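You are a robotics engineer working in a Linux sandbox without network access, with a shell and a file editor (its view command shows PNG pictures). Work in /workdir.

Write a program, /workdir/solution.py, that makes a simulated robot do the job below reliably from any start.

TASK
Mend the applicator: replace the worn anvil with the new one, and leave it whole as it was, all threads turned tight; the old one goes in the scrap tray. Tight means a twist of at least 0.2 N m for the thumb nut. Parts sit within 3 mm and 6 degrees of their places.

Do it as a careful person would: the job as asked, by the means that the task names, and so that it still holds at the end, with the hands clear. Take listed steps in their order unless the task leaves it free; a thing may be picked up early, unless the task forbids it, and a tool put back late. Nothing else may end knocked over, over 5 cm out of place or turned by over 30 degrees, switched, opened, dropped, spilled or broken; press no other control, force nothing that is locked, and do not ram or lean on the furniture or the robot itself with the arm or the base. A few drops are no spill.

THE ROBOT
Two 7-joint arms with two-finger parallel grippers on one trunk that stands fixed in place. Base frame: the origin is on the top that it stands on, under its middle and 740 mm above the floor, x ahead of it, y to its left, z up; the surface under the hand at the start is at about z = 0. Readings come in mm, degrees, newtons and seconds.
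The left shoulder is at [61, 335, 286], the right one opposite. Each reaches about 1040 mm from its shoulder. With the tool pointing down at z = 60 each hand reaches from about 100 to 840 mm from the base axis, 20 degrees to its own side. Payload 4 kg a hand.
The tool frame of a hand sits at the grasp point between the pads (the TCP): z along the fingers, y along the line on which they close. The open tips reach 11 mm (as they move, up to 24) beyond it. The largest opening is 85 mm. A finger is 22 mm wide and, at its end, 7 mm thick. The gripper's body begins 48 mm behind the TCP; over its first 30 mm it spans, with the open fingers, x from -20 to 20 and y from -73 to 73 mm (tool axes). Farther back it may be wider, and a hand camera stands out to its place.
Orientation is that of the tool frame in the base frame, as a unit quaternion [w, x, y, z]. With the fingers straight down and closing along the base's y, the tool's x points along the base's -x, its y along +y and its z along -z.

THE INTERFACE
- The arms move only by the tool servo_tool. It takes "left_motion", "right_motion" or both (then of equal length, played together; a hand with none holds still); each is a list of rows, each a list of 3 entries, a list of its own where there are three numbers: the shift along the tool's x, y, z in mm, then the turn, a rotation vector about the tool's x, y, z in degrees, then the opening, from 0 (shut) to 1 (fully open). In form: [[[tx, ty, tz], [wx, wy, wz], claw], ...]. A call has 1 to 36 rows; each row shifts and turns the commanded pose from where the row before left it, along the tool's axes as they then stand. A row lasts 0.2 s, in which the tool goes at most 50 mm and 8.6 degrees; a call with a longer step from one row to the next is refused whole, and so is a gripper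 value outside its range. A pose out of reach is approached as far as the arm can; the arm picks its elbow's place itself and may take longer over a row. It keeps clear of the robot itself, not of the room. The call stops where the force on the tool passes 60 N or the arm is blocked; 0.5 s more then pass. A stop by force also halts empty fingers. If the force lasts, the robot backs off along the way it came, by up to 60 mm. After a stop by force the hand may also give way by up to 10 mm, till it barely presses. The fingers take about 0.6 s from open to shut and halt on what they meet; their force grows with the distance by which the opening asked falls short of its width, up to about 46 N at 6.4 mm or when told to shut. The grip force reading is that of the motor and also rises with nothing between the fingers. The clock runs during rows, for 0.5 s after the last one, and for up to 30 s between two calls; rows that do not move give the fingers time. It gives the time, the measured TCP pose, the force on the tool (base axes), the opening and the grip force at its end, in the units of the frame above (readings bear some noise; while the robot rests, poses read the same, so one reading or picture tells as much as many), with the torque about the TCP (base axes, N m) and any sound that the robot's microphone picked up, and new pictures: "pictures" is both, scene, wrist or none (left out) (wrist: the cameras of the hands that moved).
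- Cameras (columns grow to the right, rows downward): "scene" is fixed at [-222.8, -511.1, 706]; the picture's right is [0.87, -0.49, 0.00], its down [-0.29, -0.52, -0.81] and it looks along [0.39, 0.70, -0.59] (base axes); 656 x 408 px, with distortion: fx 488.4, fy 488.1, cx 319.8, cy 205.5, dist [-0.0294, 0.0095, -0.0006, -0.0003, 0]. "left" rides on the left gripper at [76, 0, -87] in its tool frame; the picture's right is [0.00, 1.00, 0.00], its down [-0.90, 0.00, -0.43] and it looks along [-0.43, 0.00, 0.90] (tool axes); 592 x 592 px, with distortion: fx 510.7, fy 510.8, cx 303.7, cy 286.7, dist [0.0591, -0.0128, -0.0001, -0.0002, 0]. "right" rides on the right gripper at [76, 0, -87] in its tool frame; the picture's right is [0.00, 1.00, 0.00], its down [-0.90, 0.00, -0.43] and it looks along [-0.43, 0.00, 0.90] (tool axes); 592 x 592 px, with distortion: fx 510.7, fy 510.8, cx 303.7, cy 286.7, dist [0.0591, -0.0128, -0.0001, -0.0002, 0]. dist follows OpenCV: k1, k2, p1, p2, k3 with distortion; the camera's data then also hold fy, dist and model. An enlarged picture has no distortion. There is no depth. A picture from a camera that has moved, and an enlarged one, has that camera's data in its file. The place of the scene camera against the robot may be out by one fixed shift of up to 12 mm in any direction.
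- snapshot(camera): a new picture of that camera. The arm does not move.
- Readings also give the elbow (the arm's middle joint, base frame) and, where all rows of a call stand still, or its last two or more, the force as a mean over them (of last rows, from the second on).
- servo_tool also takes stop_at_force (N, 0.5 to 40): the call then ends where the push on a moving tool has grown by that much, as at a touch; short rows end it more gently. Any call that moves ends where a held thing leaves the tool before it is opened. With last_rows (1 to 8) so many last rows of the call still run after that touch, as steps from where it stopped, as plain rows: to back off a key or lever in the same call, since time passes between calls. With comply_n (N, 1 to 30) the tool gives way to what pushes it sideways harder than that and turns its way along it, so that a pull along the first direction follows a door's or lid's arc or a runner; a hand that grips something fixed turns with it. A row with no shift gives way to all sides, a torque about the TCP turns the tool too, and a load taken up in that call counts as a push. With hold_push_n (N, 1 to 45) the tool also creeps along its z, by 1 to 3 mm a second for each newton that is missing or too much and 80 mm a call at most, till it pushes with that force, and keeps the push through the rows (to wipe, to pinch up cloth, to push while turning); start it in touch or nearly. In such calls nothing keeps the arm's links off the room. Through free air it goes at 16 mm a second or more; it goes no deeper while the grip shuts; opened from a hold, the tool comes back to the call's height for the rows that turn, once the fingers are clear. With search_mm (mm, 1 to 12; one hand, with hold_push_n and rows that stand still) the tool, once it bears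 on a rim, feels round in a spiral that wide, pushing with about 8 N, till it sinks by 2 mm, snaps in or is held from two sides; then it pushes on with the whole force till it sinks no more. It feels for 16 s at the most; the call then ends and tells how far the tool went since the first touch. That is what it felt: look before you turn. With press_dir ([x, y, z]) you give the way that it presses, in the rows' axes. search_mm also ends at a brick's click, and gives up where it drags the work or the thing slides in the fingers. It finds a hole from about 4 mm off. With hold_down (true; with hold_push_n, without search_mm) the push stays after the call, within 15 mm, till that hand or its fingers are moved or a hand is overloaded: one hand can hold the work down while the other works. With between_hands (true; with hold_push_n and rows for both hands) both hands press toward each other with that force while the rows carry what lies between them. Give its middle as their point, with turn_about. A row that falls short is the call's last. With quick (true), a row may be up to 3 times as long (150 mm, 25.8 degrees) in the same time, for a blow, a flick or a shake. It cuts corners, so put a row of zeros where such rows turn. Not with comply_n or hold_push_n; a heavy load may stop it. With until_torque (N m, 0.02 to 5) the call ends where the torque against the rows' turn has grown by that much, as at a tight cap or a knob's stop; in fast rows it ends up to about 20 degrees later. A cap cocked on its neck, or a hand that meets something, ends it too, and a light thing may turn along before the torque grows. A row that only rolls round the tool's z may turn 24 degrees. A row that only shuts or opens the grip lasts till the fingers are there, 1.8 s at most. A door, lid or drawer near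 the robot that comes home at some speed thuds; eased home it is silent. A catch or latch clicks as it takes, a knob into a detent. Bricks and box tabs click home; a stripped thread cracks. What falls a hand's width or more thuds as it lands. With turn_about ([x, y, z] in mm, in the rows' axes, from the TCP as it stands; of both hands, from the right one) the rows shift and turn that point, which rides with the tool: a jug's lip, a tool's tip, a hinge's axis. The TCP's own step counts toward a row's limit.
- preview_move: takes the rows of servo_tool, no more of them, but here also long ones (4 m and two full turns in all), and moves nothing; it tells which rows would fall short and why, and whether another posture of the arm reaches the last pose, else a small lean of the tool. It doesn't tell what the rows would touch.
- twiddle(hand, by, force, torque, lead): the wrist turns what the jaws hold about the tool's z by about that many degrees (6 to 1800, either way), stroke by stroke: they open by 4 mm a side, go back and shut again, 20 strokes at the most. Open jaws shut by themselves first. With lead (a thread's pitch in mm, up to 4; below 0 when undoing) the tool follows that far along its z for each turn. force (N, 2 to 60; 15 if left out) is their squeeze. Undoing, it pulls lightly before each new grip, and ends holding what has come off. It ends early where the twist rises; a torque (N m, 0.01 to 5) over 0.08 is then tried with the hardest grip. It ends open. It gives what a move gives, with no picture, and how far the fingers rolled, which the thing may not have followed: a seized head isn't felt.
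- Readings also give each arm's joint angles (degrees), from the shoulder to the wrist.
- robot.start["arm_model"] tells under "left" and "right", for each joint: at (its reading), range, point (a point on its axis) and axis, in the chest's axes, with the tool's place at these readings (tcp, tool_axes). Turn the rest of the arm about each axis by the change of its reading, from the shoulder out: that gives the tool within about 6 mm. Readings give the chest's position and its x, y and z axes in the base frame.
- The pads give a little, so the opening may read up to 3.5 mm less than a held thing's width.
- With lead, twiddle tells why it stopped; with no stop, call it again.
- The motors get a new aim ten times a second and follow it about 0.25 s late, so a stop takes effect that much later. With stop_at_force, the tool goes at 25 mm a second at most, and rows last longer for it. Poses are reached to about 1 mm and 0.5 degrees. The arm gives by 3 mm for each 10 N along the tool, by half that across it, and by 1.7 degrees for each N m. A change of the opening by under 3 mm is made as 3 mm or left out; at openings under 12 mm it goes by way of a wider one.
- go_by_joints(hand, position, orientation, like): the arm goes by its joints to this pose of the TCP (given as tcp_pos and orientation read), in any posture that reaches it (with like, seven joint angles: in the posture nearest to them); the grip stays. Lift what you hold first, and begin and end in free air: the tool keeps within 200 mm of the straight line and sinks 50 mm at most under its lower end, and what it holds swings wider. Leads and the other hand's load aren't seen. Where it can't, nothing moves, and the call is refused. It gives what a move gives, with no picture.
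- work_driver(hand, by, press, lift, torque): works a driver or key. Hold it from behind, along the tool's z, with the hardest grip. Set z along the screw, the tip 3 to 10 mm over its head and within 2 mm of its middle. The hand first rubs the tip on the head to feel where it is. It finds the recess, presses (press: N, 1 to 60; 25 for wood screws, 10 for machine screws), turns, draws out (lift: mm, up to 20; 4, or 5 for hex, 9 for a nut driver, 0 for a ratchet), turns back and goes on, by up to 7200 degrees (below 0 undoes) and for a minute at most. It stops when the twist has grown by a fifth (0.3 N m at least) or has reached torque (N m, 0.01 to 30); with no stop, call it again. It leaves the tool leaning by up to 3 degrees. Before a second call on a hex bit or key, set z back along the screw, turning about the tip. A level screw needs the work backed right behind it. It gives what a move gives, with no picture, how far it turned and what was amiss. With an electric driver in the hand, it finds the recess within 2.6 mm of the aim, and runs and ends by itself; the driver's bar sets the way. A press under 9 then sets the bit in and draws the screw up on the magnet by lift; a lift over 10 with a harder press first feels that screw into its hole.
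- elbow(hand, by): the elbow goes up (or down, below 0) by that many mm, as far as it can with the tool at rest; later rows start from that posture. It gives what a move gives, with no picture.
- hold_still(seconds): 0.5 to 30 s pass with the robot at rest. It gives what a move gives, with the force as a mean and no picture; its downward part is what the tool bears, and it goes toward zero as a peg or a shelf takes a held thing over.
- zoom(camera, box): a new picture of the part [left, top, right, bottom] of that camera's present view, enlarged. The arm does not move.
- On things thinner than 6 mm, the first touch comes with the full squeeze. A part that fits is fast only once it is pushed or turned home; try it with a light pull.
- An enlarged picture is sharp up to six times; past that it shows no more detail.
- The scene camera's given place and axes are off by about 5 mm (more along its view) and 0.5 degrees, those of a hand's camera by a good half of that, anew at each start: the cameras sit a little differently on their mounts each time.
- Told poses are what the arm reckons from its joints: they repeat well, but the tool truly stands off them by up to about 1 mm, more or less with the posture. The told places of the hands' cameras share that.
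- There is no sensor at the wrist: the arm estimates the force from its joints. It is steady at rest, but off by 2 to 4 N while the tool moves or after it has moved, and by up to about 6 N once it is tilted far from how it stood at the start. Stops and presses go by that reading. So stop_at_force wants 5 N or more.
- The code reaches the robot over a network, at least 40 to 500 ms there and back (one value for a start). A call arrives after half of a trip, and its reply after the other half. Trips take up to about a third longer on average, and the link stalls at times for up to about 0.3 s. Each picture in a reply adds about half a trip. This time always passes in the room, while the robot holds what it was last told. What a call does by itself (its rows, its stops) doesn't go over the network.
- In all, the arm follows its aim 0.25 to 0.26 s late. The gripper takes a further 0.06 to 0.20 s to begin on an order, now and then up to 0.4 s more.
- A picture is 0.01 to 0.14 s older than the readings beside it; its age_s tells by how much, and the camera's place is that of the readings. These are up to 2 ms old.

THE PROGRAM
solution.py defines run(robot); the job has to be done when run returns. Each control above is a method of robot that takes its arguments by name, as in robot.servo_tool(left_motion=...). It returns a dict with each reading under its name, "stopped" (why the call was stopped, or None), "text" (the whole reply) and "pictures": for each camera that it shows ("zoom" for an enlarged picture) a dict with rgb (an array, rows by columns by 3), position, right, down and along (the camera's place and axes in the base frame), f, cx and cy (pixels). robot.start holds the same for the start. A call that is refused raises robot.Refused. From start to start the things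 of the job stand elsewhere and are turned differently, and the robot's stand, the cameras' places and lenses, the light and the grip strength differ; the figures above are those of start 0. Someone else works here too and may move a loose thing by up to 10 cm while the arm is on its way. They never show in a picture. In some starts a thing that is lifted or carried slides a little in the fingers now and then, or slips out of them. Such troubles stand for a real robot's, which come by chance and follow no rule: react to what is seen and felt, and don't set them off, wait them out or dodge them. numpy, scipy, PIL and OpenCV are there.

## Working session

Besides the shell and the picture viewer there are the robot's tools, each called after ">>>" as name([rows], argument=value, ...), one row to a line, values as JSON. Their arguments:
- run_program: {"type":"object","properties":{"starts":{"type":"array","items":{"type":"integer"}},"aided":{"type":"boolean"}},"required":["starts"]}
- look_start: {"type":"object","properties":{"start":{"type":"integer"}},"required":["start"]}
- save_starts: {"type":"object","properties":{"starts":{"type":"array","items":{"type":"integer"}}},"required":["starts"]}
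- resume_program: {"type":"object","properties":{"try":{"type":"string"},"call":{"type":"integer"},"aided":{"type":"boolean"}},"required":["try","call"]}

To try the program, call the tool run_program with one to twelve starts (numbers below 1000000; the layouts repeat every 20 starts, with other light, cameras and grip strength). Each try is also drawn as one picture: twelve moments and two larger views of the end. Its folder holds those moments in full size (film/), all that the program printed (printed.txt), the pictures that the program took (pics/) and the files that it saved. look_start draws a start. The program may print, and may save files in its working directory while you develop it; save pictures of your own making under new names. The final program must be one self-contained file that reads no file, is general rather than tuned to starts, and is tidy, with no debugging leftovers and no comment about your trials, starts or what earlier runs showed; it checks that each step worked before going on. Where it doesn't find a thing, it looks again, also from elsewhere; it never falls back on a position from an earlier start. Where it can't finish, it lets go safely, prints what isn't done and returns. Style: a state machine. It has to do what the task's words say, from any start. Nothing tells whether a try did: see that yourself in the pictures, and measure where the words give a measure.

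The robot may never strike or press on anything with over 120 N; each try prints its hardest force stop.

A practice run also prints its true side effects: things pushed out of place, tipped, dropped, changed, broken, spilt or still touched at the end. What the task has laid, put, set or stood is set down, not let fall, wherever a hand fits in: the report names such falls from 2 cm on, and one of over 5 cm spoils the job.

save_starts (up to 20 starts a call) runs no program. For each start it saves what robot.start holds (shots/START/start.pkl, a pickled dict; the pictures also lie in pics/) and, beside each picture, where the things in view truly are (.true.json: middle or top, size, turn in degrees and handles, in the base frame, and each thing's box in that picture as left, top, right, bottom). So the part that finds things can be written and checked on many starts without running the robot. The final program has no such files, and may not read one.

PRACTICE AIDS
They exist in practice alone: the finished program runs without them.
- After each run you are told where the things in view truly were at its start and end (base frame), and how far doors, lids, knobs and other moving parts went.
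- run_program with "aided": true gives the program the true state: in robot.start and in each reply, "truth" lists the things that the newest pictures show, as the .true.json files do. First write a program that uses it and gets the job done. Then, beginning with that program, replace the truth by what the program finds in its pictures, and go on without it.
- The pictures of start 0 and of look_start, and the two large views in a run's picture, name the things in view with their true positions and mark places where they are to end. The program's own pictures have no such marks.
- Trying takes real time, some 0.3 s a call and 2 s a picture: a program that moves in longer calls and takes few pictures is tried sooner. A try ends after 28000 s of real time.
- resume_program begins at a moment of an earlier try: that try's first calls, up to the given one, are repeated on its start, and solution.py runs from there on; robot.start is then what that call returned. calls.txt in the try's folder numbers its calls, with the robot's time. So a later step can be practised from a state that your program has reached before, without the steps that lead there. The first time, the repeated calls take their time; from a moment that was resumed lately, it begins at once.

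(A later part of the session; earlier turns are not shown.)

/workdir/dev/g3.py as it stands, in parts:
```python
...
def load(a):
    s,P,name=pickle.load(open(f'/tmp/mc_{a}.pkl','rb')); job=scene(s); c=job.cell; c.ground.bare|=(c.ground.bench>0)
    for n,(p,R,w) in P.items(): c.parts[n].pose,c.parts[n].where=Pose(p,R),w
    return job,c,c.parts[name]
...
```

>>> run_program(starts=[120,121,122,123,124,125,126,127,128,129,130,131])

```text
start 120: the program ran to its end; ended at 1066 s after 599 calls; force stops 0; side effects: none; picture: runs/025_start120/film.png
truly, at the start (base frame, mm): new anvil middle [56.0, 75.0, 22.0], turned -68.0 degrees; anvil keeper middle [168.0, 200.0, 45.0], turned -90.0 degrees; terminal guide middle [168.0, 200.0, 54.0], turned -90.0 degrees; applicator ram middle [197.0, 200.0, 92.0], turned -90.0 degrees; thumb nut middle [168.0, 254.0, 68.0], turned -90.0 degrees; thumb nut middle [168.0, 146.0, 68.0], turned -90.0 degrees; worn anvil middle [168.0, 200.0, 50.0], turned -90.0 degrees; scrap tray top [170.0, -120.0, 6.0], turned -90.0 degrees; leaflet middle [485.0, 89.0, 133.0], turned -81.0 degrees; applicator frame middle [190.0, 200.0, 53.0], turned -90.0 degrees; scrap tray middle [170.0, -120.0, 20.0], turned -90.0 degrees
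truly, at the end (base frame, mm): new anvil middle [168.0, 200.0, 50.0], turned 90.0 degrees; anvil keeper middle [168.0, 199.0, 45.0], turned -90.0 degrees; terminal guide middle [167.0, 200.0, 54.0], turned -90.0 degrees; applicator ram middle [197.0, 200.0, 92.0], turned -90.0 degrees; thumb nut middle [168.0, 254.0, 68.0], turned -41.0 degrees; thumb nut middle [168.0, 146.0, 68.0], turned -91.0 degrees; worn anvil middle [170.0, -120.0, 28.0], turned 89.0 degrees; scrap tray top [170.0, -120.0, 6.0], turned -90.0 degrees; applicator frame middle [190.0, 200.0, 53.0], turned -90.0 degrees; scrap tray middle [170.0, -120.0, 20.0], turned -90.0 degrees; leaflet middle [485.0, 89.0, 133.0], turned -81.0 degrees
Done: the new anvil is in, both nuts are tight and the worn anvil is in the scrap tray.

start 121: the program ran to its end; ended at 1401 s after 691 calls; force stops 0; side effects: none; picture: runs/025_start121/film.png
truly, at the start (base frame, mm): new anvil middle [193.0, 40.0, 22.0], turned -22.0 degrees; anvil keeper middle [168.0, 200.0, 45.0], turned -90.0 degrees; terminal guide middle [168.0, 200.0, 54.0], turned -90.0 degrees; applicator ram middle [197.0, 200.0, 92.0], turned -90.0 degrees; thumb nut middle [168.0, 146.0, 68.0], turned -90.0 degrees; worn anvil middle [168.0, 200.0, 50.0], turned -90.0 degrees; scrap tray top [170.0, -120.0, 6.0], turned -90.0 degrees; leaflet middle [449.0, 239.0, 133.0], turned -103.0 degrees; scrap tray middle [170.0, -120.0, 20.0], turned -90.0 degrees; applicator frame middle [190.0, 200.0, 53.0], turned -90.0 degrees
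truly, at the end (base frame, mm): new anvil middle [168.0, 200.0, 50.0], turned 90.0 degrees; anvil keeper middle [167.0, 200.0, 45.0], turned -90.0 degrees; terminal guide middle [168.0, 200.0, 54.0], turned -90.0 degrees; applicator ram middle [197.0, 200.0, 92.0], turned -90.0 degrees; thumb nut middle [168.0, 254.0, 68.0], turned -42.0 degrees; thumb nut middle [168.0, 146.0, 68.0], turned 8.0 degrees; worn anvil middle [171.0, -121.0, 28.0], turned 90.0 degrees; scrap tray top [170.0, -120.0, 6.0], turned -90.0 degrees; applicator frame middle [190.0, 200.0, 53.0], turned -90.0 degrees; scrap tray middle [170.0, -120.0, 20.0], turned -90.0 degrees; leaflet middle [449.0, 239.0, 133.0], turned -103.0 degrees
approach: the near nut is not where it was
Done: the new anvil is in, both nuts are tight and the worn anvil is in the scrap tray.

start 122: the program ran to its end; ended at 1139 s after 622 calls; force stops 0; side effects: none; picture: runs/025_start122/film.png
truly, at the start (base frame, mm): anvil keeper middle [168.0, 200.0, 45.0], turned -90.0 degrees; terminal guide middle [168.0, 200.0, 54.0], turned -90.0 degrees; applicator ram middle [197.0, 200.0, 92.0], turned -90.0 degrees; thumb nut middle [168.0, 254.0, 68.0], turned -90.0 degrees; thumb nut middle [168.0, 146.0, 68.0], turned -90.0 degrees; worn anvil middle [168.0, 200.0, 50.0], turned -90.0 degrees; scrap tray top [170.0, -120.0, 6.0], turned -90.0 degrees; leaflet middle [457.0, 202.0, 133.0], turned -81.0 degrees; applicator frame middle [190.0, 200.0, 53.0], turned -90.0 degrees; scrap tray middle [170.0, -120.0, 20.0], turned -90.0 degrees
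truly, at the end (base frame, mm): new anvil middle [168.0, 200.0, 50.0], turned 90.0 degrees; anvil keeper middle [168.0, 200.0, 45.0], turned -90.0 degrees; terminal guide middle [168.0, 200.0, 54.0], turned -90.0 degrees; applicator ram middle [197.0, 200.0, 92.0], turned -90.0 degrees; thumb nut middle [168.0, 254.0, 68.0], turned -98.0 degrees; thumb nut middle [168.0, 146.0, 68.0], turned -94.0 degrees; worn anvil middle [167.0, -121.0, 28.0], turned 90.0 degrees; scrap tray top [170.0, -120.0, 6.0], turned -90.0 degrees; applicator frame middle [190.0, 200.0, 53.0], turned -90.0 degrees; scrap tray middle [170.0, -120.0, 20.0], turned -90.0 degrees; leaflet middle [457.0, 202.0, 133.0], turned -81.0 degrees
carry: stopped in row 13 (right hand): the held thing left the tool; the commanded pose is now the measured one
Done: the new anvil is in, both nuts are tight and the worn anvil is in the scrap tray.

start 123: the program ran to its end; ended at 1175 s after 624 calls; force stops 0; side effects: none; picture: runs/025_start123/film.png
truly, at the start (base frame, mm): new anvil middle [98.0, -27.0, 22.0], turned -104.0 degrees; anvil keeper middle [118.0, 150.0, 45.0], turned -90.0 degrees; terminal guide middle [118.0, 150.0, 54.0], turned -90.0 degrees; applicator ram middle [147.0, 150.0, 92.0], turned -90.0 degrees; thumb nut middle [118.0, 204.0, 68.0], turned -90.0 degrees; thumb nut middle [118.0, 96.0, 68.0], turned -90.0 degrees; worn anvil middle [118.0, 150.0, 50.0], turned -90.0 degrees; scrap tray top [120.0, -170.0, 6.0], turned -90.0 degrees; leaflet middle [348.0, 21.0, 133.0], turned -97.0 degrees
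truly, at the end (base frame, mm): new anvil middle [118.0, 150.0, 50.0], turned 90.0 degrees; anvil keeper middle [118.0, 151.0, 45.0], turned -90.0 degrees; terminal guide middle [118.0, 150.0, 54.0], turned -90.0 degrees; applicator ram middle [147.0, 151.0, 92.0], turned -91.0 degrees; thumb nut middle [118.0, 204.0, 68.0], turned -100.0 degrees; thumb nut middle [118.0, 96.0, 68.0], turned -98.0 degrees; worn anvil middle [119.0, -146.0, 28.0], turned 150.0 degrees; scrap tray top [120.0, -170.0, 6.0], turned -90.0 degrees; leaflet middle [348.0, 21.0, 133.0], turned -97.0 degrees; applicator frame middle [140.0, 150.0, 53.0], turned -90.0 degrees; scrap tray middle [120.0, -170.0, 20.0], turned -90.0 degrees
Done: the new anvil is in, both nuts are tight and the worn anvil is in the scrap tray.

start 124: the program ran to its end; ended at 1021 s after 585 calls; force stops 0; side effects: none; picture: runs/025_start124/film.png
truly, at the start (base frame, mm): new anvil middle [122.0, 26.0, 22.0], turned -82.0 degrees; anvil keeper middle [168.0, 200.0, 45.0], turned -90.0 degrees; terminal guide middle [168.0, 200.0, 54.0], turned -90.0 degrees; applicator ram middle [197.0, 200.0, 92.0], turned -90.0 degrees; thumb nut middle [168.0, 254.0, 68.0], turned -90.0 degrees; thumb nut middle [168.0, 146.0, 68.0], turned -90.0 degrees; worn anvil middle [168.0, 200.0, 50.0], turned -90.0 degrees; scrap tray top [170.0, -120.0, 6.0], turned -90.0 degrees; leaflet middle [445.0, 296.0, 133.0], turned -95.0 degrees; scrap tray middle [170.0, -120.0, 20.0], turned -90.0 degrees; applicator frame middle [190.0, 200.0, 53.0], turned -90.0 degrees
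truly, at the end (base frame, mm): new anvil middle [168.0, 200.0, 50.0], turned 90.0 degrees; anvil keeper middle [168.0, 200.0, 45.0], turned -90.0 degrees; terminal guide middle [168.0, 200.0, 54.0], turned -90.0 degrees; applicator ram middle [197.0, 200.0, 92.0], turned -90.0 degrees; thumb nut middle [168.0, 254.0, 68.0], turned -40.0 degrees; thumb nut middle [168.0, 146.0, 68.0], turned -88.0 degrees; worn anvil middle [171.0, -119.0, 28.0], turned 90.0 degrees; scrap tray top [170.0, -120.0, 6.0], turned -90.0 degrees; applicator frame middle [190.0, 200.0, 53.0], turned -90.0 degrees; scrap tray middle [170.0, -120.0, 20.0], turned -90.0 degrees; leaflet middle [445.0, 296.0, 133.0], turned -95.0 degrees
Done: the new anvil is in, both nuts are tight and the worn anvil is in the scrap tray.

start 125: the program ran to its end; ended at 1092 s after 626 calls; force stops 0; side effects: none; picture: runs/025_start125/film.png
truly, at the start (base frame, mm): new anvil middle [12.0, 255.0, 22.0], turned -69.0 degrees; anvil keeper middle [168.0, 200.0, 45.0], turned -90.0 degrees; terminal guide middle [168.0, 200.0, 54.0], turned -90.0 degrees; applicator ram middle [197.0, 200.0, 92.0], turned -90.0 degrees; thumb nut middle [168.0, 254.0, 68.0], turned -90.0 degrees; thumb nut middle [168.0, 146.0, 68.0], turned -90.0 degrees; worn anvil middle [168.0, 200.0, 50.0], turned -90.0 degrees; scrap tray top [170.0, -120.0, 6.0], turned -90.0 degrees; leaflet middle [436.0, 186.0, 133.0], turned -101.0 degrees; applicator frame middle [190.0, 200.0, 53.0], turned -90.0 degrees; scrap tray middle [170.0, -120.0, 20.0], turned -90.0 degrees
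truly, at the end (base frame, mm): new anvil middle [168.0, 200.0, 50.0], turned -90.0 degrees; anvil keeper middle [168.0, 201.0, 45.0], turned -90.0 degrees; terminal guide middle [168.0, 201.0, 54.0], turned -91.0 degrees; applicator ram middle [197.0, 200.0, 92.0], turned -90.0 degrees; thumb nut middle [168.0, 254.0, 68.0], turned -33.0 degrees; thumb nut middle [168.0, 146.0, 68.0], turned -91.0 degrees; worn anvil middle [170.0, -120.0, 28.0], turned 90.0 degrees; scrap tray top [170.0, -120.0, 6.0], turned -90.0 degrees; applicator frame middle [190.0, 200.0, 53.0], turned -90.0 degrees; leaflet middle [436.0, 186.0, 133.0], turned -101.0 degrees; scrap tray middle [170.0, -120.0, 20.0], turned -90.0 degrees
lift: stopped in row 6 (right hand): the held thing left the tool; the commanded pose is now the measured one
Done: the new anvil is in, both nuts are tight and the worn anvil is in the scrap tray.

start 126: the program ran to its end; ended at 1138 s after 648 calls; force stops 0; side effects: none; picture: runs/025_start126/film.png
truly, at the start (base frame, mm): new anvil middle [107.0, 6.0, 22.0], turned 17.0 degrees; anvil keeper middle [118.0, 150.0, 45.0], turned -90.0 degrees; terminal guide middle [118.0, 150.0, 54.0], turned -90.0 degrees; applicator ram middle [147.0, 150.0, 92.0], turned -90.0 degrees; thumb nut middle [118.0, 204.0, 68.0], turned -90.0 degrees; thumb nut middle [118.0, 96.0, 68.0], turned -90.0 degrees; scrap tray top [120.0, -170.0, 6.0], turned -90.0 degrees; leaflet middle [444.0, 212.0, 133.0], turned -99.0 degrees; applicator frame middle [140.0, 150.0, 53.0], turned -90.0 degrees
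truly, at the end (base frame, mm): new anvil middle [118.0, 150.0, 50.0], turned 90.0 degrees; anvil keeper middle [117.0, 150.0, 45.0], turned -90.0 degrees; terminal guide middle [118.0, 150.0, 54.0], turned -90.0 degrees; applicator ram middle [147.0, 150.0, 92.0], turned -90.0 degrees; thumb nut middle [118.0, 204.0, 68.0], turned -104.0 degrees; thumb nut middle [118.0, 96.0, 68.0], turned -89.0 degrees; worn anvil middle [120.0, -144.0, 28.0], turned 150.0 degrees; scrap tray top [120.0, -170.0, 6.0], turned -90.0 degrees; applicator frame middle [140.0, 150.0, 53.0], turned -90.0 degrees; leaflet middle [444.0, 212.0, 133.0], turned -99.0 degrees; scrap tray middle [120.0, -170.0, 20.0], turned -90.0 degrees
Done: the new anvil is in, both nuts are tight and the worn anvil is in the scrap tray.

start 127: the program ran to its end; ended at 1212 s after 670 calls; force stops 0; side effects: none; picture: runs/025_start127/film.png
truly, at the start (base frame, mm): anvil keeper middle [68.0, 150.0, 45.0], turned -90.0 degrees; terminal guide middle [68.0, 150.0, 54.0], turned -90.0 degrees; applicator ram middle [97.0, 150.0, 92.0], turned -90.0 degrees; thumb nut middle [68.0, 204.0, 68.0], turned -90.0 degrees; thumb nut middle [68.0, 96.0, 68.0], turned -90.0 degrees; worn anvil middle [68.0, 150.0, 50.0], turned -90.0 degrees; scrap tray top [70.0, -170.0, 6.0], turned -90.0 degrees; leaflet middle [332.0, 264.0, 133.0], turned -76.0 degrees; applicator frame middle [90.0, 150.0, 53.0], turned -90.0 degrees
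truly, at the end (base frame, mm): new anvil middle [68.0, 150.0, 50.0], turned 90.0 degrees; anvil keeper middle [67.0, 150.0, 45.0], turned -90.0 degrees; terminal guide middle [68.0, 151.0, 54.0], turned -90.0 degrees; applicator ram middle [97.0, 150.0, 92.0], turned -90.0 degrees; thumb nut middle [68.0, 204.0, 68.0], turned -56.0 degrees; thumb nut middle [68.0, 96.0, 68.0], turned -57.0 degrees; worn anvil middle [69.0, -157.0, 28.0], turned 150.0 degrees; scrap tray top [70.0, -170.0, 6.0], turned -90.0 degrees; applicator frame middle [90.0, 150.0, 53.0], turned -90.0 degrees; leaflet middle [332.0, 264.0, 133.0], turned -76.0 degrees; scrap tray middle [70.0, -170.0, 20.0], turned -90.0 degrees
Done: the new anvil is in, both nuts are tight and the worn anvil is in the scrap tray.

start 128: the program ran to its end; ended at 1068 s after 604 calls; force stops 0; side effects: none; picture: runs/025_start128/film.png
truly, at the start (base frame, mm): new anvil middle [88.0, 181.0, 22.0], turned -76.0 degrees; anvil keeper middle [168.0, 200.0, 45.0], turned -90.0 degrees; terminal guide middle [168.0, 200.0, 54.0], turned -90.0 degrees; applicator ram middle [197.0, 200.0, 92.0], turned -90.0 degrees; thumb nut middle [168.0, 254.0, 68.0], turned -90.0 degrees; thumb nut middle [168.0, 146.0, 68.0], turned -90.0 degrees; worn anvil middle [168.0, 200.0, 50.0], turned -90.0 degrees; scrap tray top [170.0, -120.0, 6.0], turned -90.0 degrees; leaflet middle [413.0, 109.0, 133.0], turned -94.0 degrees; applicator frame middle [190.0, 200.0, 53.0], turned -90.0 degrees; scrap tray middle [170.0, -120.0, 20.0], turned -90.0 degrees
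truly, at the end (base frame, mm): new anvil middle [168.0, 200.0, 50.0], turned -90.0 degrees; anvil keeper middle [168.0, 200.0, 45.0], turned -90.0 degrees; terminal guide middle [168.0, 200.0, 54.0], turned -90.0 degrees; applicator ram middle [198.0, 200.0, 92.0], turned -90.0 degrees; thumb nut middle [168.0, 254.0, 68.0], turned -42.0 degrees; thumb nut middle [168.0, 146.0, 68.0], turned -93.0 degrees; worn anvil middle [172.0, -121.0, 28.0], turned 89.0 degrees; scrap tray top [170.0, -120.0, 6.0], turned -90.0 degrees; leaflet middle [413.0, 109.0, 133.0], turned -94.0 degrees; applicator frame middle [190.0, 200.0, 53.0], turned -90.0 degrees; scrap tray middle [170.0, -120.0, 20.0], turned -90.0 degrees
Done: the new anvil is in, both nuts are tight and the worn anvil is in the scrap tray.

start 129: the program ran to its end; ended at 1085 s after 579 calls; force stops 0; side effects: none; picture: runs/025_start129/film.png
truly, at the start (base frame, mm): new anvil middle [62.0, 157.0, 22.0], turned -43.0 degrees; anvil keeper middle [168.0, 200.0, 45.0], turned -90.0 degrees; terminal guide middle [168.0, 200.0, 54.0], turned -90.0 degrees; applicator ram middle [197.0, 200.0, 92.0], turned -90.0 degrees; thumb nut middle [168.0, 254.0, 68.0], turned -90.0 degrees; thumb nut middle [168.0, 146.0, 68.0], turned -90.0 degrees; worn anvil middle [168.0, 200.0, 50.0], turned -90.0 degrees; scrap tray top [170.0, -120.0, 6.0], turned -90.0 degrees; leaflet middle [494.0, 332.0, 133.0], turned -98.0 degrees; applicator frame middle [190.0, 200.0, 53.0], turned -90.0 degrees; scrap tray middle [170.0, -120.0, 20.0], turned -90.0 degrees
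truly, at the end (base frame, mm): new anvil middle [168.0, 200.0, 50.0], turned 90.0 degrees; anvil keeper middle [168.0, 200.0, 45.0], turned -90.0 degrees; terminal guide middle [168.0, 199.0, 54.0], turned -90.0 degrees; applicator ram middle [197.0, 200.0, 92.0], turned -91.0 degrees; thumb nut middle [168.0, 254.0, 68.0], turned -40.0 degrees; thumb nut middle [168.0, 146.0, 68.0], turned -88.0 degrees; worn anvil middle [171.0, -120.0, 28.0], turned 90.0 degrees; scrap tray top [170.0, -120.0, 6.0], turned -90.0 degrees; applicator frame middle [190.0, 200.0, 53.0], turned -90.0 degrees; scrap tray middle [170.0, -120.0, 20.0], turned -90.0 degrees
Done: the new anvil is in, both nuts are tight and the worn anvil is in the scrap tray.

start 130: the program ran to its end; ended at 1004 s after 593 calls; force stops 0; side effects: none; picture: runs/025_start130/film.png
truly, at the start (base frame, mm): anvil keeper middle [118.0, 150.0, 45.0], turned -90.0 degrees; terminal guide middle [118.0, 150.0, 54.0], turned -90.0 degrees; applicator ram middle [147.0, 150.0, 92.0], turned -90.0 degrees; thumb nut middle [118.0, 204.0, 68.0], turned -90.0 degrees; thumb nut middle [118.0, 96.0, 68.0], turned -90.0 degrees; worn anvil middle [118.0, 150.0, 50.0], turned -90.0 degrees; scrap tray top [120.0, -170.0, 6.0], turned -90.0 degrees; leaflet middle [341.0, 279.0, 133.0], turned -93.0 degrees; applicator frame middle [140.0, 150.0, 53.0], turned -90.0 degrees; scrap tray middle [120.0, -170.0, 20.0], turned -90.0 degrees
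truly, at the end (base frame, mm): new anvil middle [118.0, 150.0, 50.0], turned 90.0 degrees; anvil keeper middle [118.0, 150.0, 45.0], turned -90.0 degrees; terminal guide middle [118.0, 150.0, 54.0], turned -90.0 degrees; applicator ram middle [147.0, 150.0, 92.0], turned -90.0 degrees; thumb nut middle [118.0, 204.0, 68.0], turned -102.0 degrees; thumb nut middle [118.0, 96.0, 68.0], turned -96.0 degrees; worn anvil middle [120.0, -143.0, 28.0], turned 149.0 degrees; scrap tray top [120.0, -170.0, 6.0], turned -90.0 degrees; applicator frame middle [140.0, 150.0, 53.0], turned -90.0 degrees; leaflet middle [341.0, 279.0, 133.0], turned -93.0 degrees; scrap tray middle [120.0, -170.0, 20.0], turned -90.0 degrees
Done: the new anvil is in, both nuts are tight and the worn anvil is in the scrap tray.

start 131: the program ran to its end; ended at 1052 s after 572 calls; force stops 0; side effects: none; picture: runs/025_start131/film.png
truly, at the start (base frame, mm): new anvil middle [73.0, 79.0, 22.0], turned -69.0 degrees; anvil keeper middle [168.0, 150.0, 45.0], turned -90.0 degrees; terminal guide middle [168.0, 150.0, 54.0], turned -90.0 degrees; applicator ram middle [197.0, 150.0, 92.0], turned -90.0 degrees; thumb nut middle [168.0, 204.0, 68.0], turned -90.0 degrees; thumb nut middle [168.0, 96.0, 68.0], turned -90.0 degrees; worn anvil middle [168.0, 150.0, 50.0], turned -90.0 degrees; scrap tray top [170.0, -170.0, 6.0], turned -90.0 degrees; leaflet middle [393.0, 187.0, 133.0], turned -93.0 degrees; applicator frame middle [190.0, 150.0, 53.0], turned -90.0 degrees; scrap tray middle [170.0, -170.0, 20.0], turned -90.0 degrees
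truly, at the end (base frame, mm): new anvil middle [168.0, 150.0, 50.0], turned 90.0 degrees; anvil keeper middle [168.0, 150.0, 45.0], turned -90.0 degrees; terminal guide middle [168.0, 150.0, 54.0], turned -90.0 degrees; applicator ram middle [197.0, 150.0, 92.0], turned -90.0 degrees; thumb nut middle [168.0, 204.0, 68.0], turned -94.0 degrees; thumb nut middle [168.0, 96.0, 68.0], turned -88.0 degrees; worn anvil middle [171.0, -158.0, 28.0], turned 135.0 degrees; scrap tray top [170.0, -170.0, 6.0], turned -90.0 degrees; applicator frame middle [190.0, 150.0, 53.0], turned -90.0 degrees; leaflet middle [393.0, 187.0, 133.0], turned -93.0 degrees; scrap tray middle [170.0, -170.0, 20.0], turned -90.0 degrees
Done: the new anvil is in, both nuts are tight and the worn anvil is in the scrap tray.
```

View /workdir/runs/025_start122/film.png

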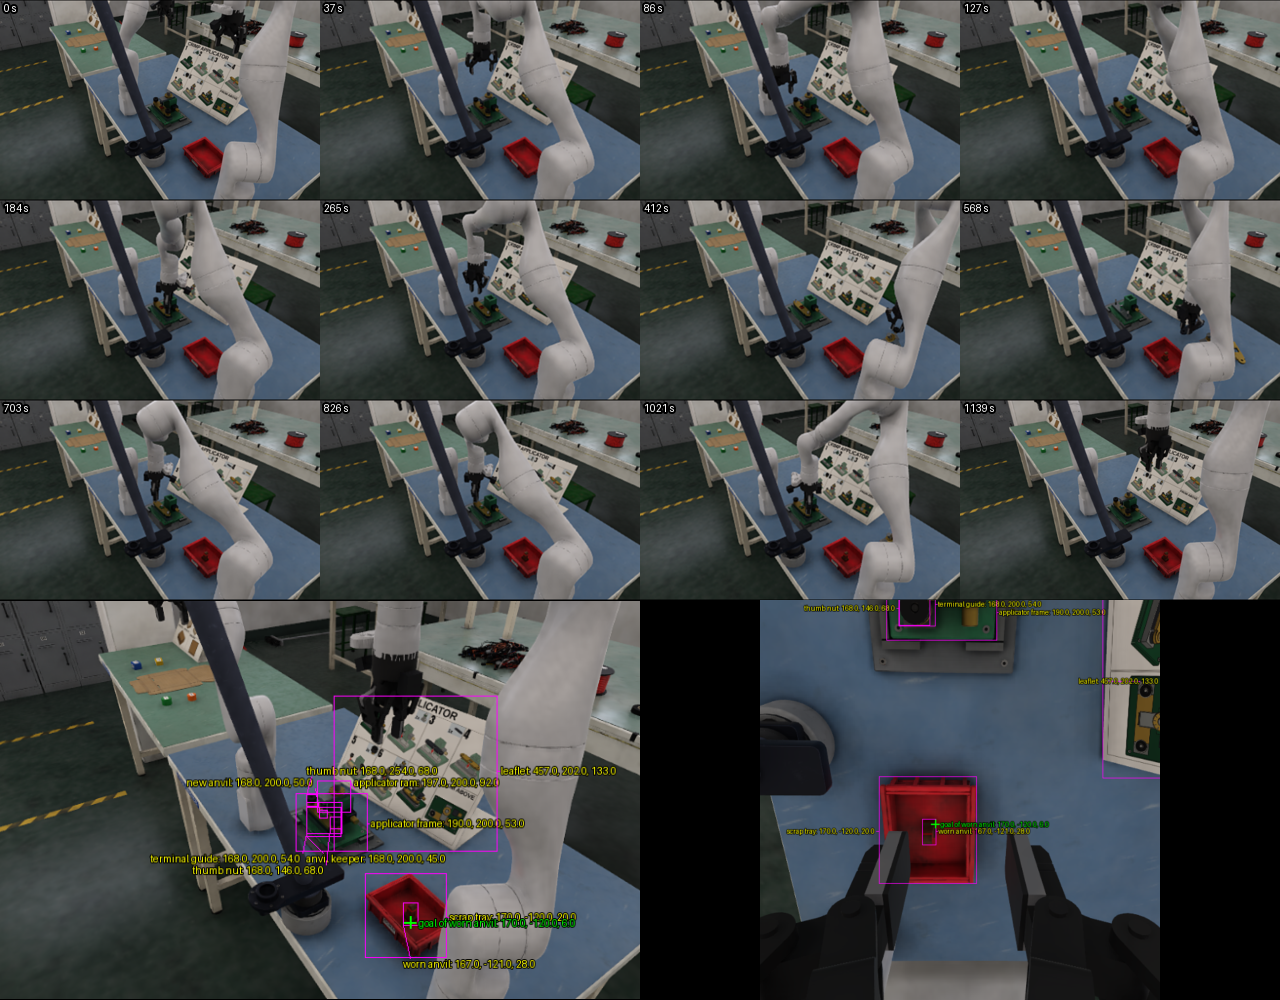

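```bash
cd /workdir/runs; ls 025_start122 025_start122/film; ls 025_start122/pics | head; ls 025_start122/pics | wc -l; grep -n -i "left the tool\|thud" 025_start12[25]/calls.txt | head; head -5 025_start122/calls.txt
```

```text
025_start122:
calls.txt
film
film.png
pics
printed.txt
solution.py

025_start122/film:
00_0s.png
01_37s.png
02_86s.png
03_127s.png
04_184s.png
05_265s.png
06_412s.png
07_568s.png
08_703s.png
09_826s.png
10_1021s.png
11_1139s.png
000_left.json
000_left.png
000_right.json
000_right.png
000_scene.json
000_scene.png
007_zoom.json
007_zoom.png
012_zoom.json
012_zoom.png
180
1 1.3 s servo_tool
2 5.1 s go_by_joints
3 6.2 s servo_tool
4 6.5 s preview_move
5 9.2 s servo_tool
```

```bash
cd /workdir; ls pics | head -50; ls runs | head -20; ls runs/025_start124/pics | grep png | tr '\n' ' '
```

```text
a.png
b.png
layouts.png
m.png
m2.png
scenes0.png
scenes12.png
scenes18.png
scenes6.png
002_start0
003_start0
004_start0
005_start0
006_start0
006_start7
007_start0
008_start0
009_start20
009_start21
009_start22
009_start23
009_start24
009_start25
009_start26
009_start27
009_start28
009_start29
009_start30
009_start31
000_left.png 000_right.png 000_scene.png 007_zoom.png 012_zoom.png 015_zoom.png 020_zoom.png 023_zoom.png 027_zoom.png 032_zoom.png 038_zoom.png 040_zoom.png 045_zoom.png 050_zoom.png 053_zoom.png 058_zoom.png 061_zoom.png 065_zoom.png 069_zoom.png 073_zoom.png 080_zoom.png 089_zoom.png 095_zoom.png 101_zoom.png 107_zoom.png 113_zoom.png 156_zoom.png 161_zoom.png 167_zoom.png 173_zoom.png 229_zoom.png 234_zoom.png 239_zoom.png 244_zoom.png 250_zoom.png 255_zoom.png 260_zoom.png 267_zoom.png 272_zoom.png 277_zoom.png 282_zoom.png 293_zoom.png 298_zoom.png 304_zoom.png 305_zoom.png 311_zoom.png 316_zoom.png 321_zoom.png 328_zoom.png 330_zoom.png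 332_zoom.png 337_zoom.png 344_zoom.png 350_zoom.png 354_zoom.png 356_zoom.png 360_zoom.png 366_zoom.png 371_zoom.png 377_zoom.png 379_zoom.png 383_zoom.png 388_zoom.png 393_zoom.png 398_zoom.png 400_zoom.png 402_zoom.png 408_zoom.png 413_zoom.png 510_zoom.png 516_zoom.png 522_zoom.png 527_zoom.png 529_zoom.png 531_zoom.png 536_zoom.png 541_zoom.png 617_zoom.png 623_zoom.png 628_zoom.png 633_zoom.png 635_zoom.png 639_zoom.png 
```

```bash
cd /workdir; python - <<'EOF'
import cv2,numpy as np,glob
d='runs/025_start124/pics/'
ims=[]
for n in (7,12,15,50,53,58,304,311,316,321,328,337):
    im=cv2.imread(d+f'{n:03d}_zoom.png'); im=(255*(im/255)**.7).astype(np.uint8); im=cv2.resize(im[::-1,::-1],(400,400),interpolation=cv2.INTER_AREA).copy(); cv2.putText(im,str(n),(3,14),0,.5,(255,255,255),1); ims.append(im)
cv2.imwrite('pics/m.png',np.vstack([np.hstack(ims[i:i+4]) for i in range(0,12,4)]))
EOF
```

```text
(no output)
```

View /workdir/pics/m.png

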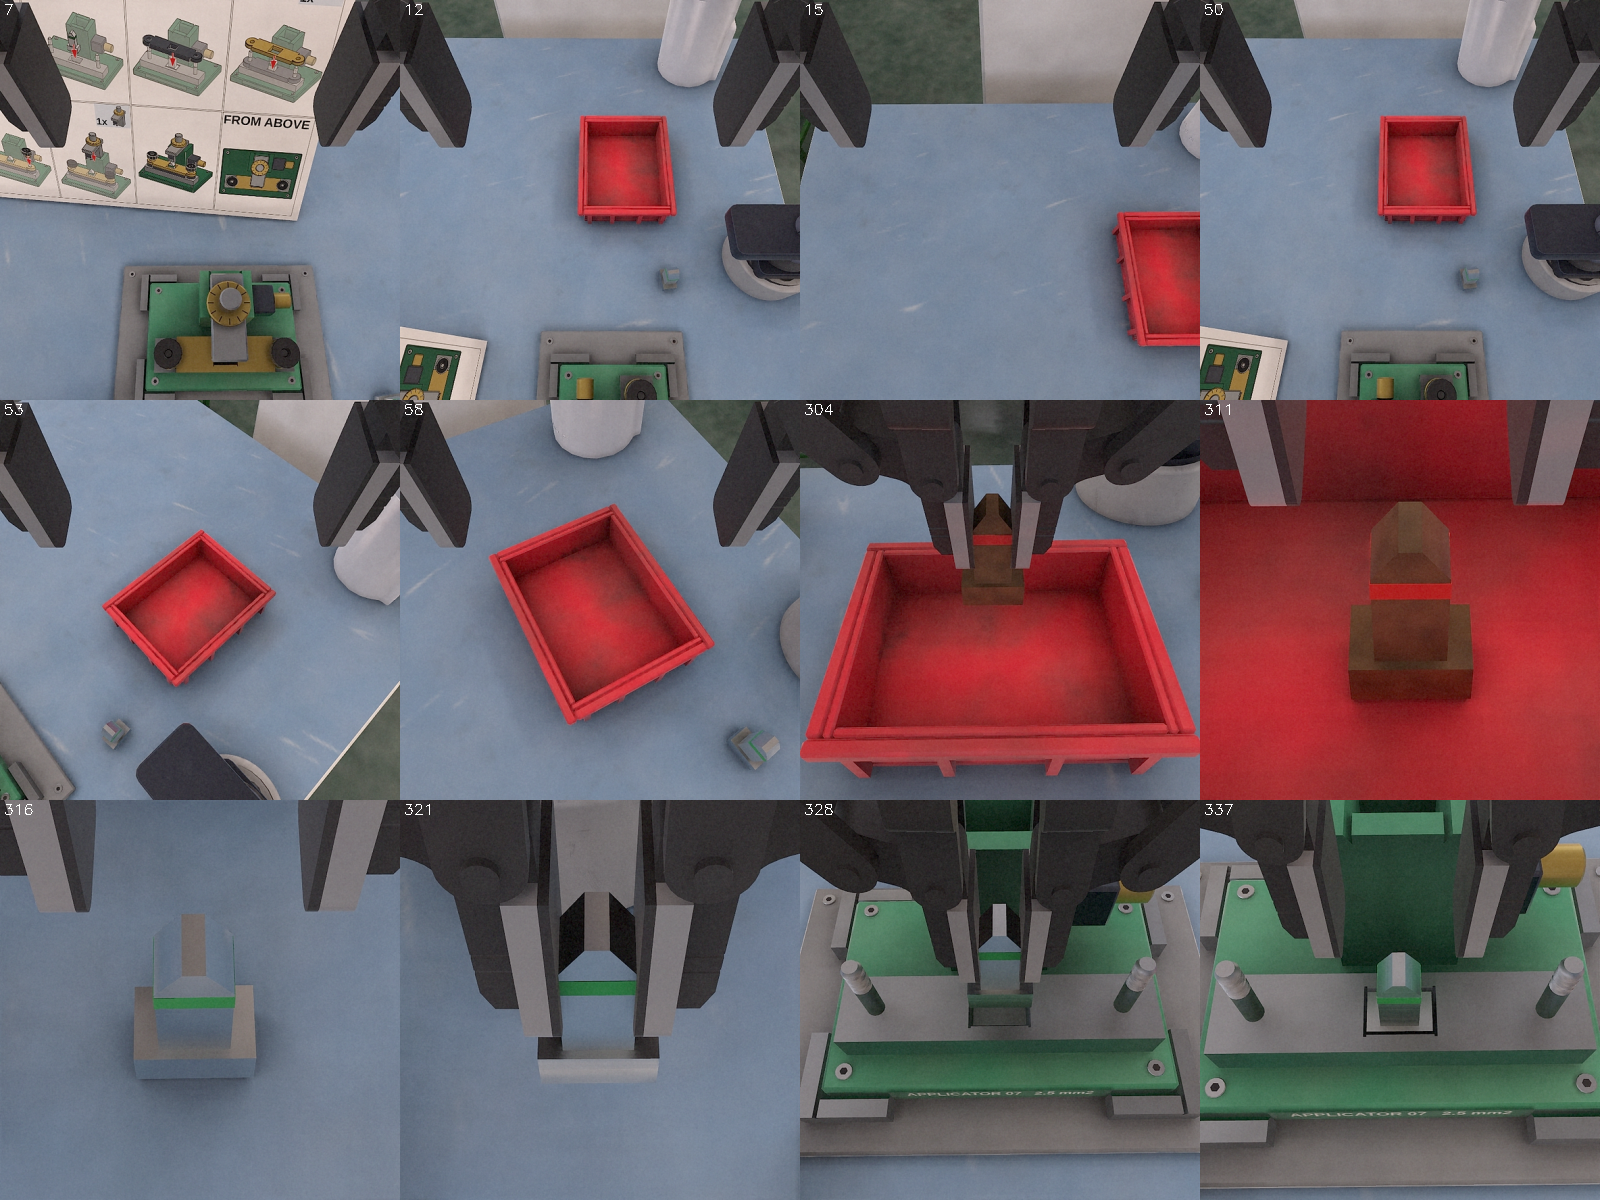

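```bash
cd /workdir; python - <<'EOF'
import cv2,numpy as np,glob,json
ims=[]
for r in (124,129,125,128):
    d=f'runs/025_start{r}/pics/'
    fs=sorted(glob.glob(d+'*_zoom.png'))
    # pictures of the new anvil close up: green band of a bright tint near the middle, high zoom
    out=[]
    for f in fs:
        j=json.load(open(f[:-4]+'.json')); im=cv2.imread(f)
        h=cv2.cvtColor(im,cv2.COLOR_BGR2HSV); g=((h[...,0]>50)&(h[...,0]<75)&(h[...,1]>150)&(h[...,2]>60))[150:450,200:400].sum()
        F=j.get('f') or j.get('fx')
        if F>1100 and g>600: out.append((f,im))
    print(r,[f[-12:-9] for f,_ in out])
    for f,im in out[:2]:
        im=(255*(im/255)**.7).astype(np.uint8); im=cv2.resize(im[::-1,::-1],(400,400),interpolation=cv2.INTER_AREA).copy(); cv2.putText(im,f'{r} {f[-12:-9]}',(3,14),0,.5,(255,255,255),1); ims.append(im)
ims+=[ims[0]*0]*(-len(ims)%4)
cv2.imwrite('pics/m.png',np.vstack([np.hstack(ims[i:i+4]) for i in range(0,len(ims),4)]))
EOF
```

```text
124 ['316']
129 []
125 ['321']
128 ['330']
```

View /workdir/pics/m.png

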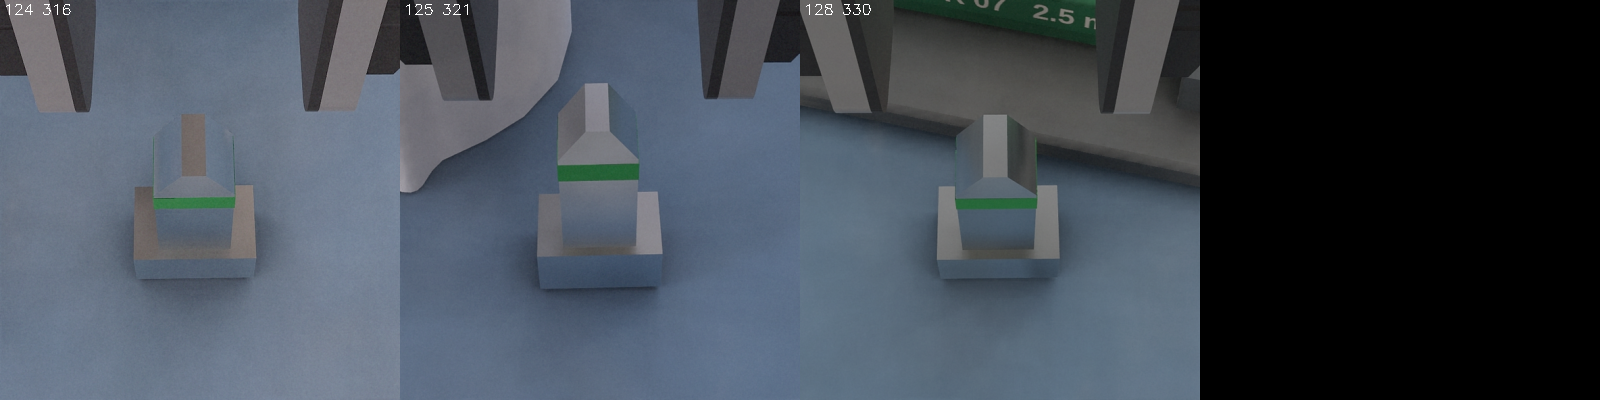

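```bash
cd /workdir; python - <<'EOF'
import json,glob,pickle
Y={}
for f in glob.glob('shots/*/pics/*.true.json'):
    s=int(f.split('/')[1]); j=json.load(open(f)); T=j if isinstance(j,list) else j.get('things',j)
    for t in T:
        if t['name']=='new anvil': Y[s%20]=t
for f in glob.glob('runs/02[0-4]_*/v00[0-7]*.pkl'):
    s=int(f.split('start')[1].split('/')[0])
    if s%20 in Y: continue
    for t in pickle.load(open(f,'rb'))['truth']:
        if t['name']=='new anvil': Y[s%20]=t
for k in sorted(Y): print(k,Y[k].get('centre'),Y[k].get('yaw'))
print(Y[0])
print(open('shots/0/pics/000_scene.true.json').read()[:2500] if glob.glob('shots/0/pics/000_scene.true.json') else glob.glob('shots/*')[:3])
EOF
```

```text
0 [56.0, 75.0, 22.0] -68.0
1 [193.0, 40.0, 22.0] -22.0
2 [45.0, 119.0, 22.0] 90.0
3 [98.0, -27.0, 22.0] -104.0
4 [122.0, 26.0, 22.0] -82.0
5 [12.0, 255.0, 22.0] -69.0
6 [107.0, 6.0, 22.0] 17.0
7 [114.0, -35.0, 22.0] -109.0
8 [88.0, 181.0, 22.0] -76.0
9 [62.0, 157.0, 22.0] -43.0
10 [10.0, 93.0, 22.0] -41.0
11 [73.0, 79.0, 22.0] -69.0
12 [234.0, 23.0, 22.0] -69.0
13 [38.0, 177.0, 22.0] 73.0
14 [40.0, 240.0, 22.0] -27.0
15 [49.0, 161.0, 22.0] -81.0
16 [128.0, -3.0, 22.0] 9.0
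17 [98.0, 9.0, 22.0] 136.0
18 [90.0, 79.0, 22.0] -12.0
19 [52.0, 112.0, 22.0] -76.0
{'name': 'new anvil', 'centre': [56.0, 75.0, 22.0], 'size': [24.0, 16.0, 43.0], 'yaw': -68.0, 'tilt': 0, 'foot_top_z': [0.0, 43.0]}
{"time_s": 0.0, "things": [{"name": "anvil keeper", "centre": [168.0, 200.0, 45.0], "size": [135.0, 32.0, 10.0], "yaw": -90.0, "tilt": 0, "foot_top_z": [40.0, 50.0], "box": [302, 218, 339, 253]}, {"name": "terminal guide", "centre": [168.0, 200.0, 54.0], "size": [135.0, 32.0, 8.0], "yaw": -90.0, "tilt": 0, "foot_top_z": [50.0, 58.0], "box": [302, 213, 339, 249]}, {"name": "applicator ram", "centre": [197.0, 200.0, 92.0], "size": [38.0, 74.0, 92.0], "yaw": -90.0, "tilt": 0, "foot_top_z": [46.0, 138.0], "box": [314, 190, 350, 224]}, {"name": "thumb nut", "centre": [168.0, 254.0, 68.0], "size": [26.0, 26.0, 21.0], "yaw": -90.0, "tilt": 0, "foot_top_z": [58.0, 79.0], "box": [302, 204, 314, 216]}, {"name": "thumb nut", "centre": [168.0, 146.0, 68.0], "size": [26.0, 26.0, 21.0], "yaw": -90.0, "tilt": 0, "foot_top_z": [58.0, 79.0], "box": [327, 231, 339, 244]}, {"name": "worn anvil", "centre": [168.0, 200.0, 50.0], "size": [24.0, 16.0, 43.0], "yaw": -90.0, "tilt": 0, "foot_top_z": [28.0, 71.0], "box": [316, 223, 324, 233]}, {"name": "scrap tray", "top": [170.0, -120.0, 6.0], "size": [122.0, 92.0], "yaw": -90.0}, {"name": "leaflet", "centre": [485.0, 89.0, 133.0], "size": [420.0, 193.0, 265.0], "yaw": -81.0, "tilt": 0, "foot_top_z": [0.0, 265.0], "box": [370, 90, 604, 303]}, {"name": "applicator frame", "centre": [190.0, 200.0, 53.0], "size": [160.0, 110.0, 90.0], "yaw": -90.0, "tilt": 0, "foot_top_z": [8.0, 98.0], "box": [290, 205, 369, 270]}, {"name": "scrap tray", "centre": [170.0, -120.0, 20.0], "size": [150.0, 120.0, 40.0], "yaw": -90.0, "tilt": 0, "foot_top_z":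 [0.0, 40.0], "box": [359, 299, 443, 397]}]}
```

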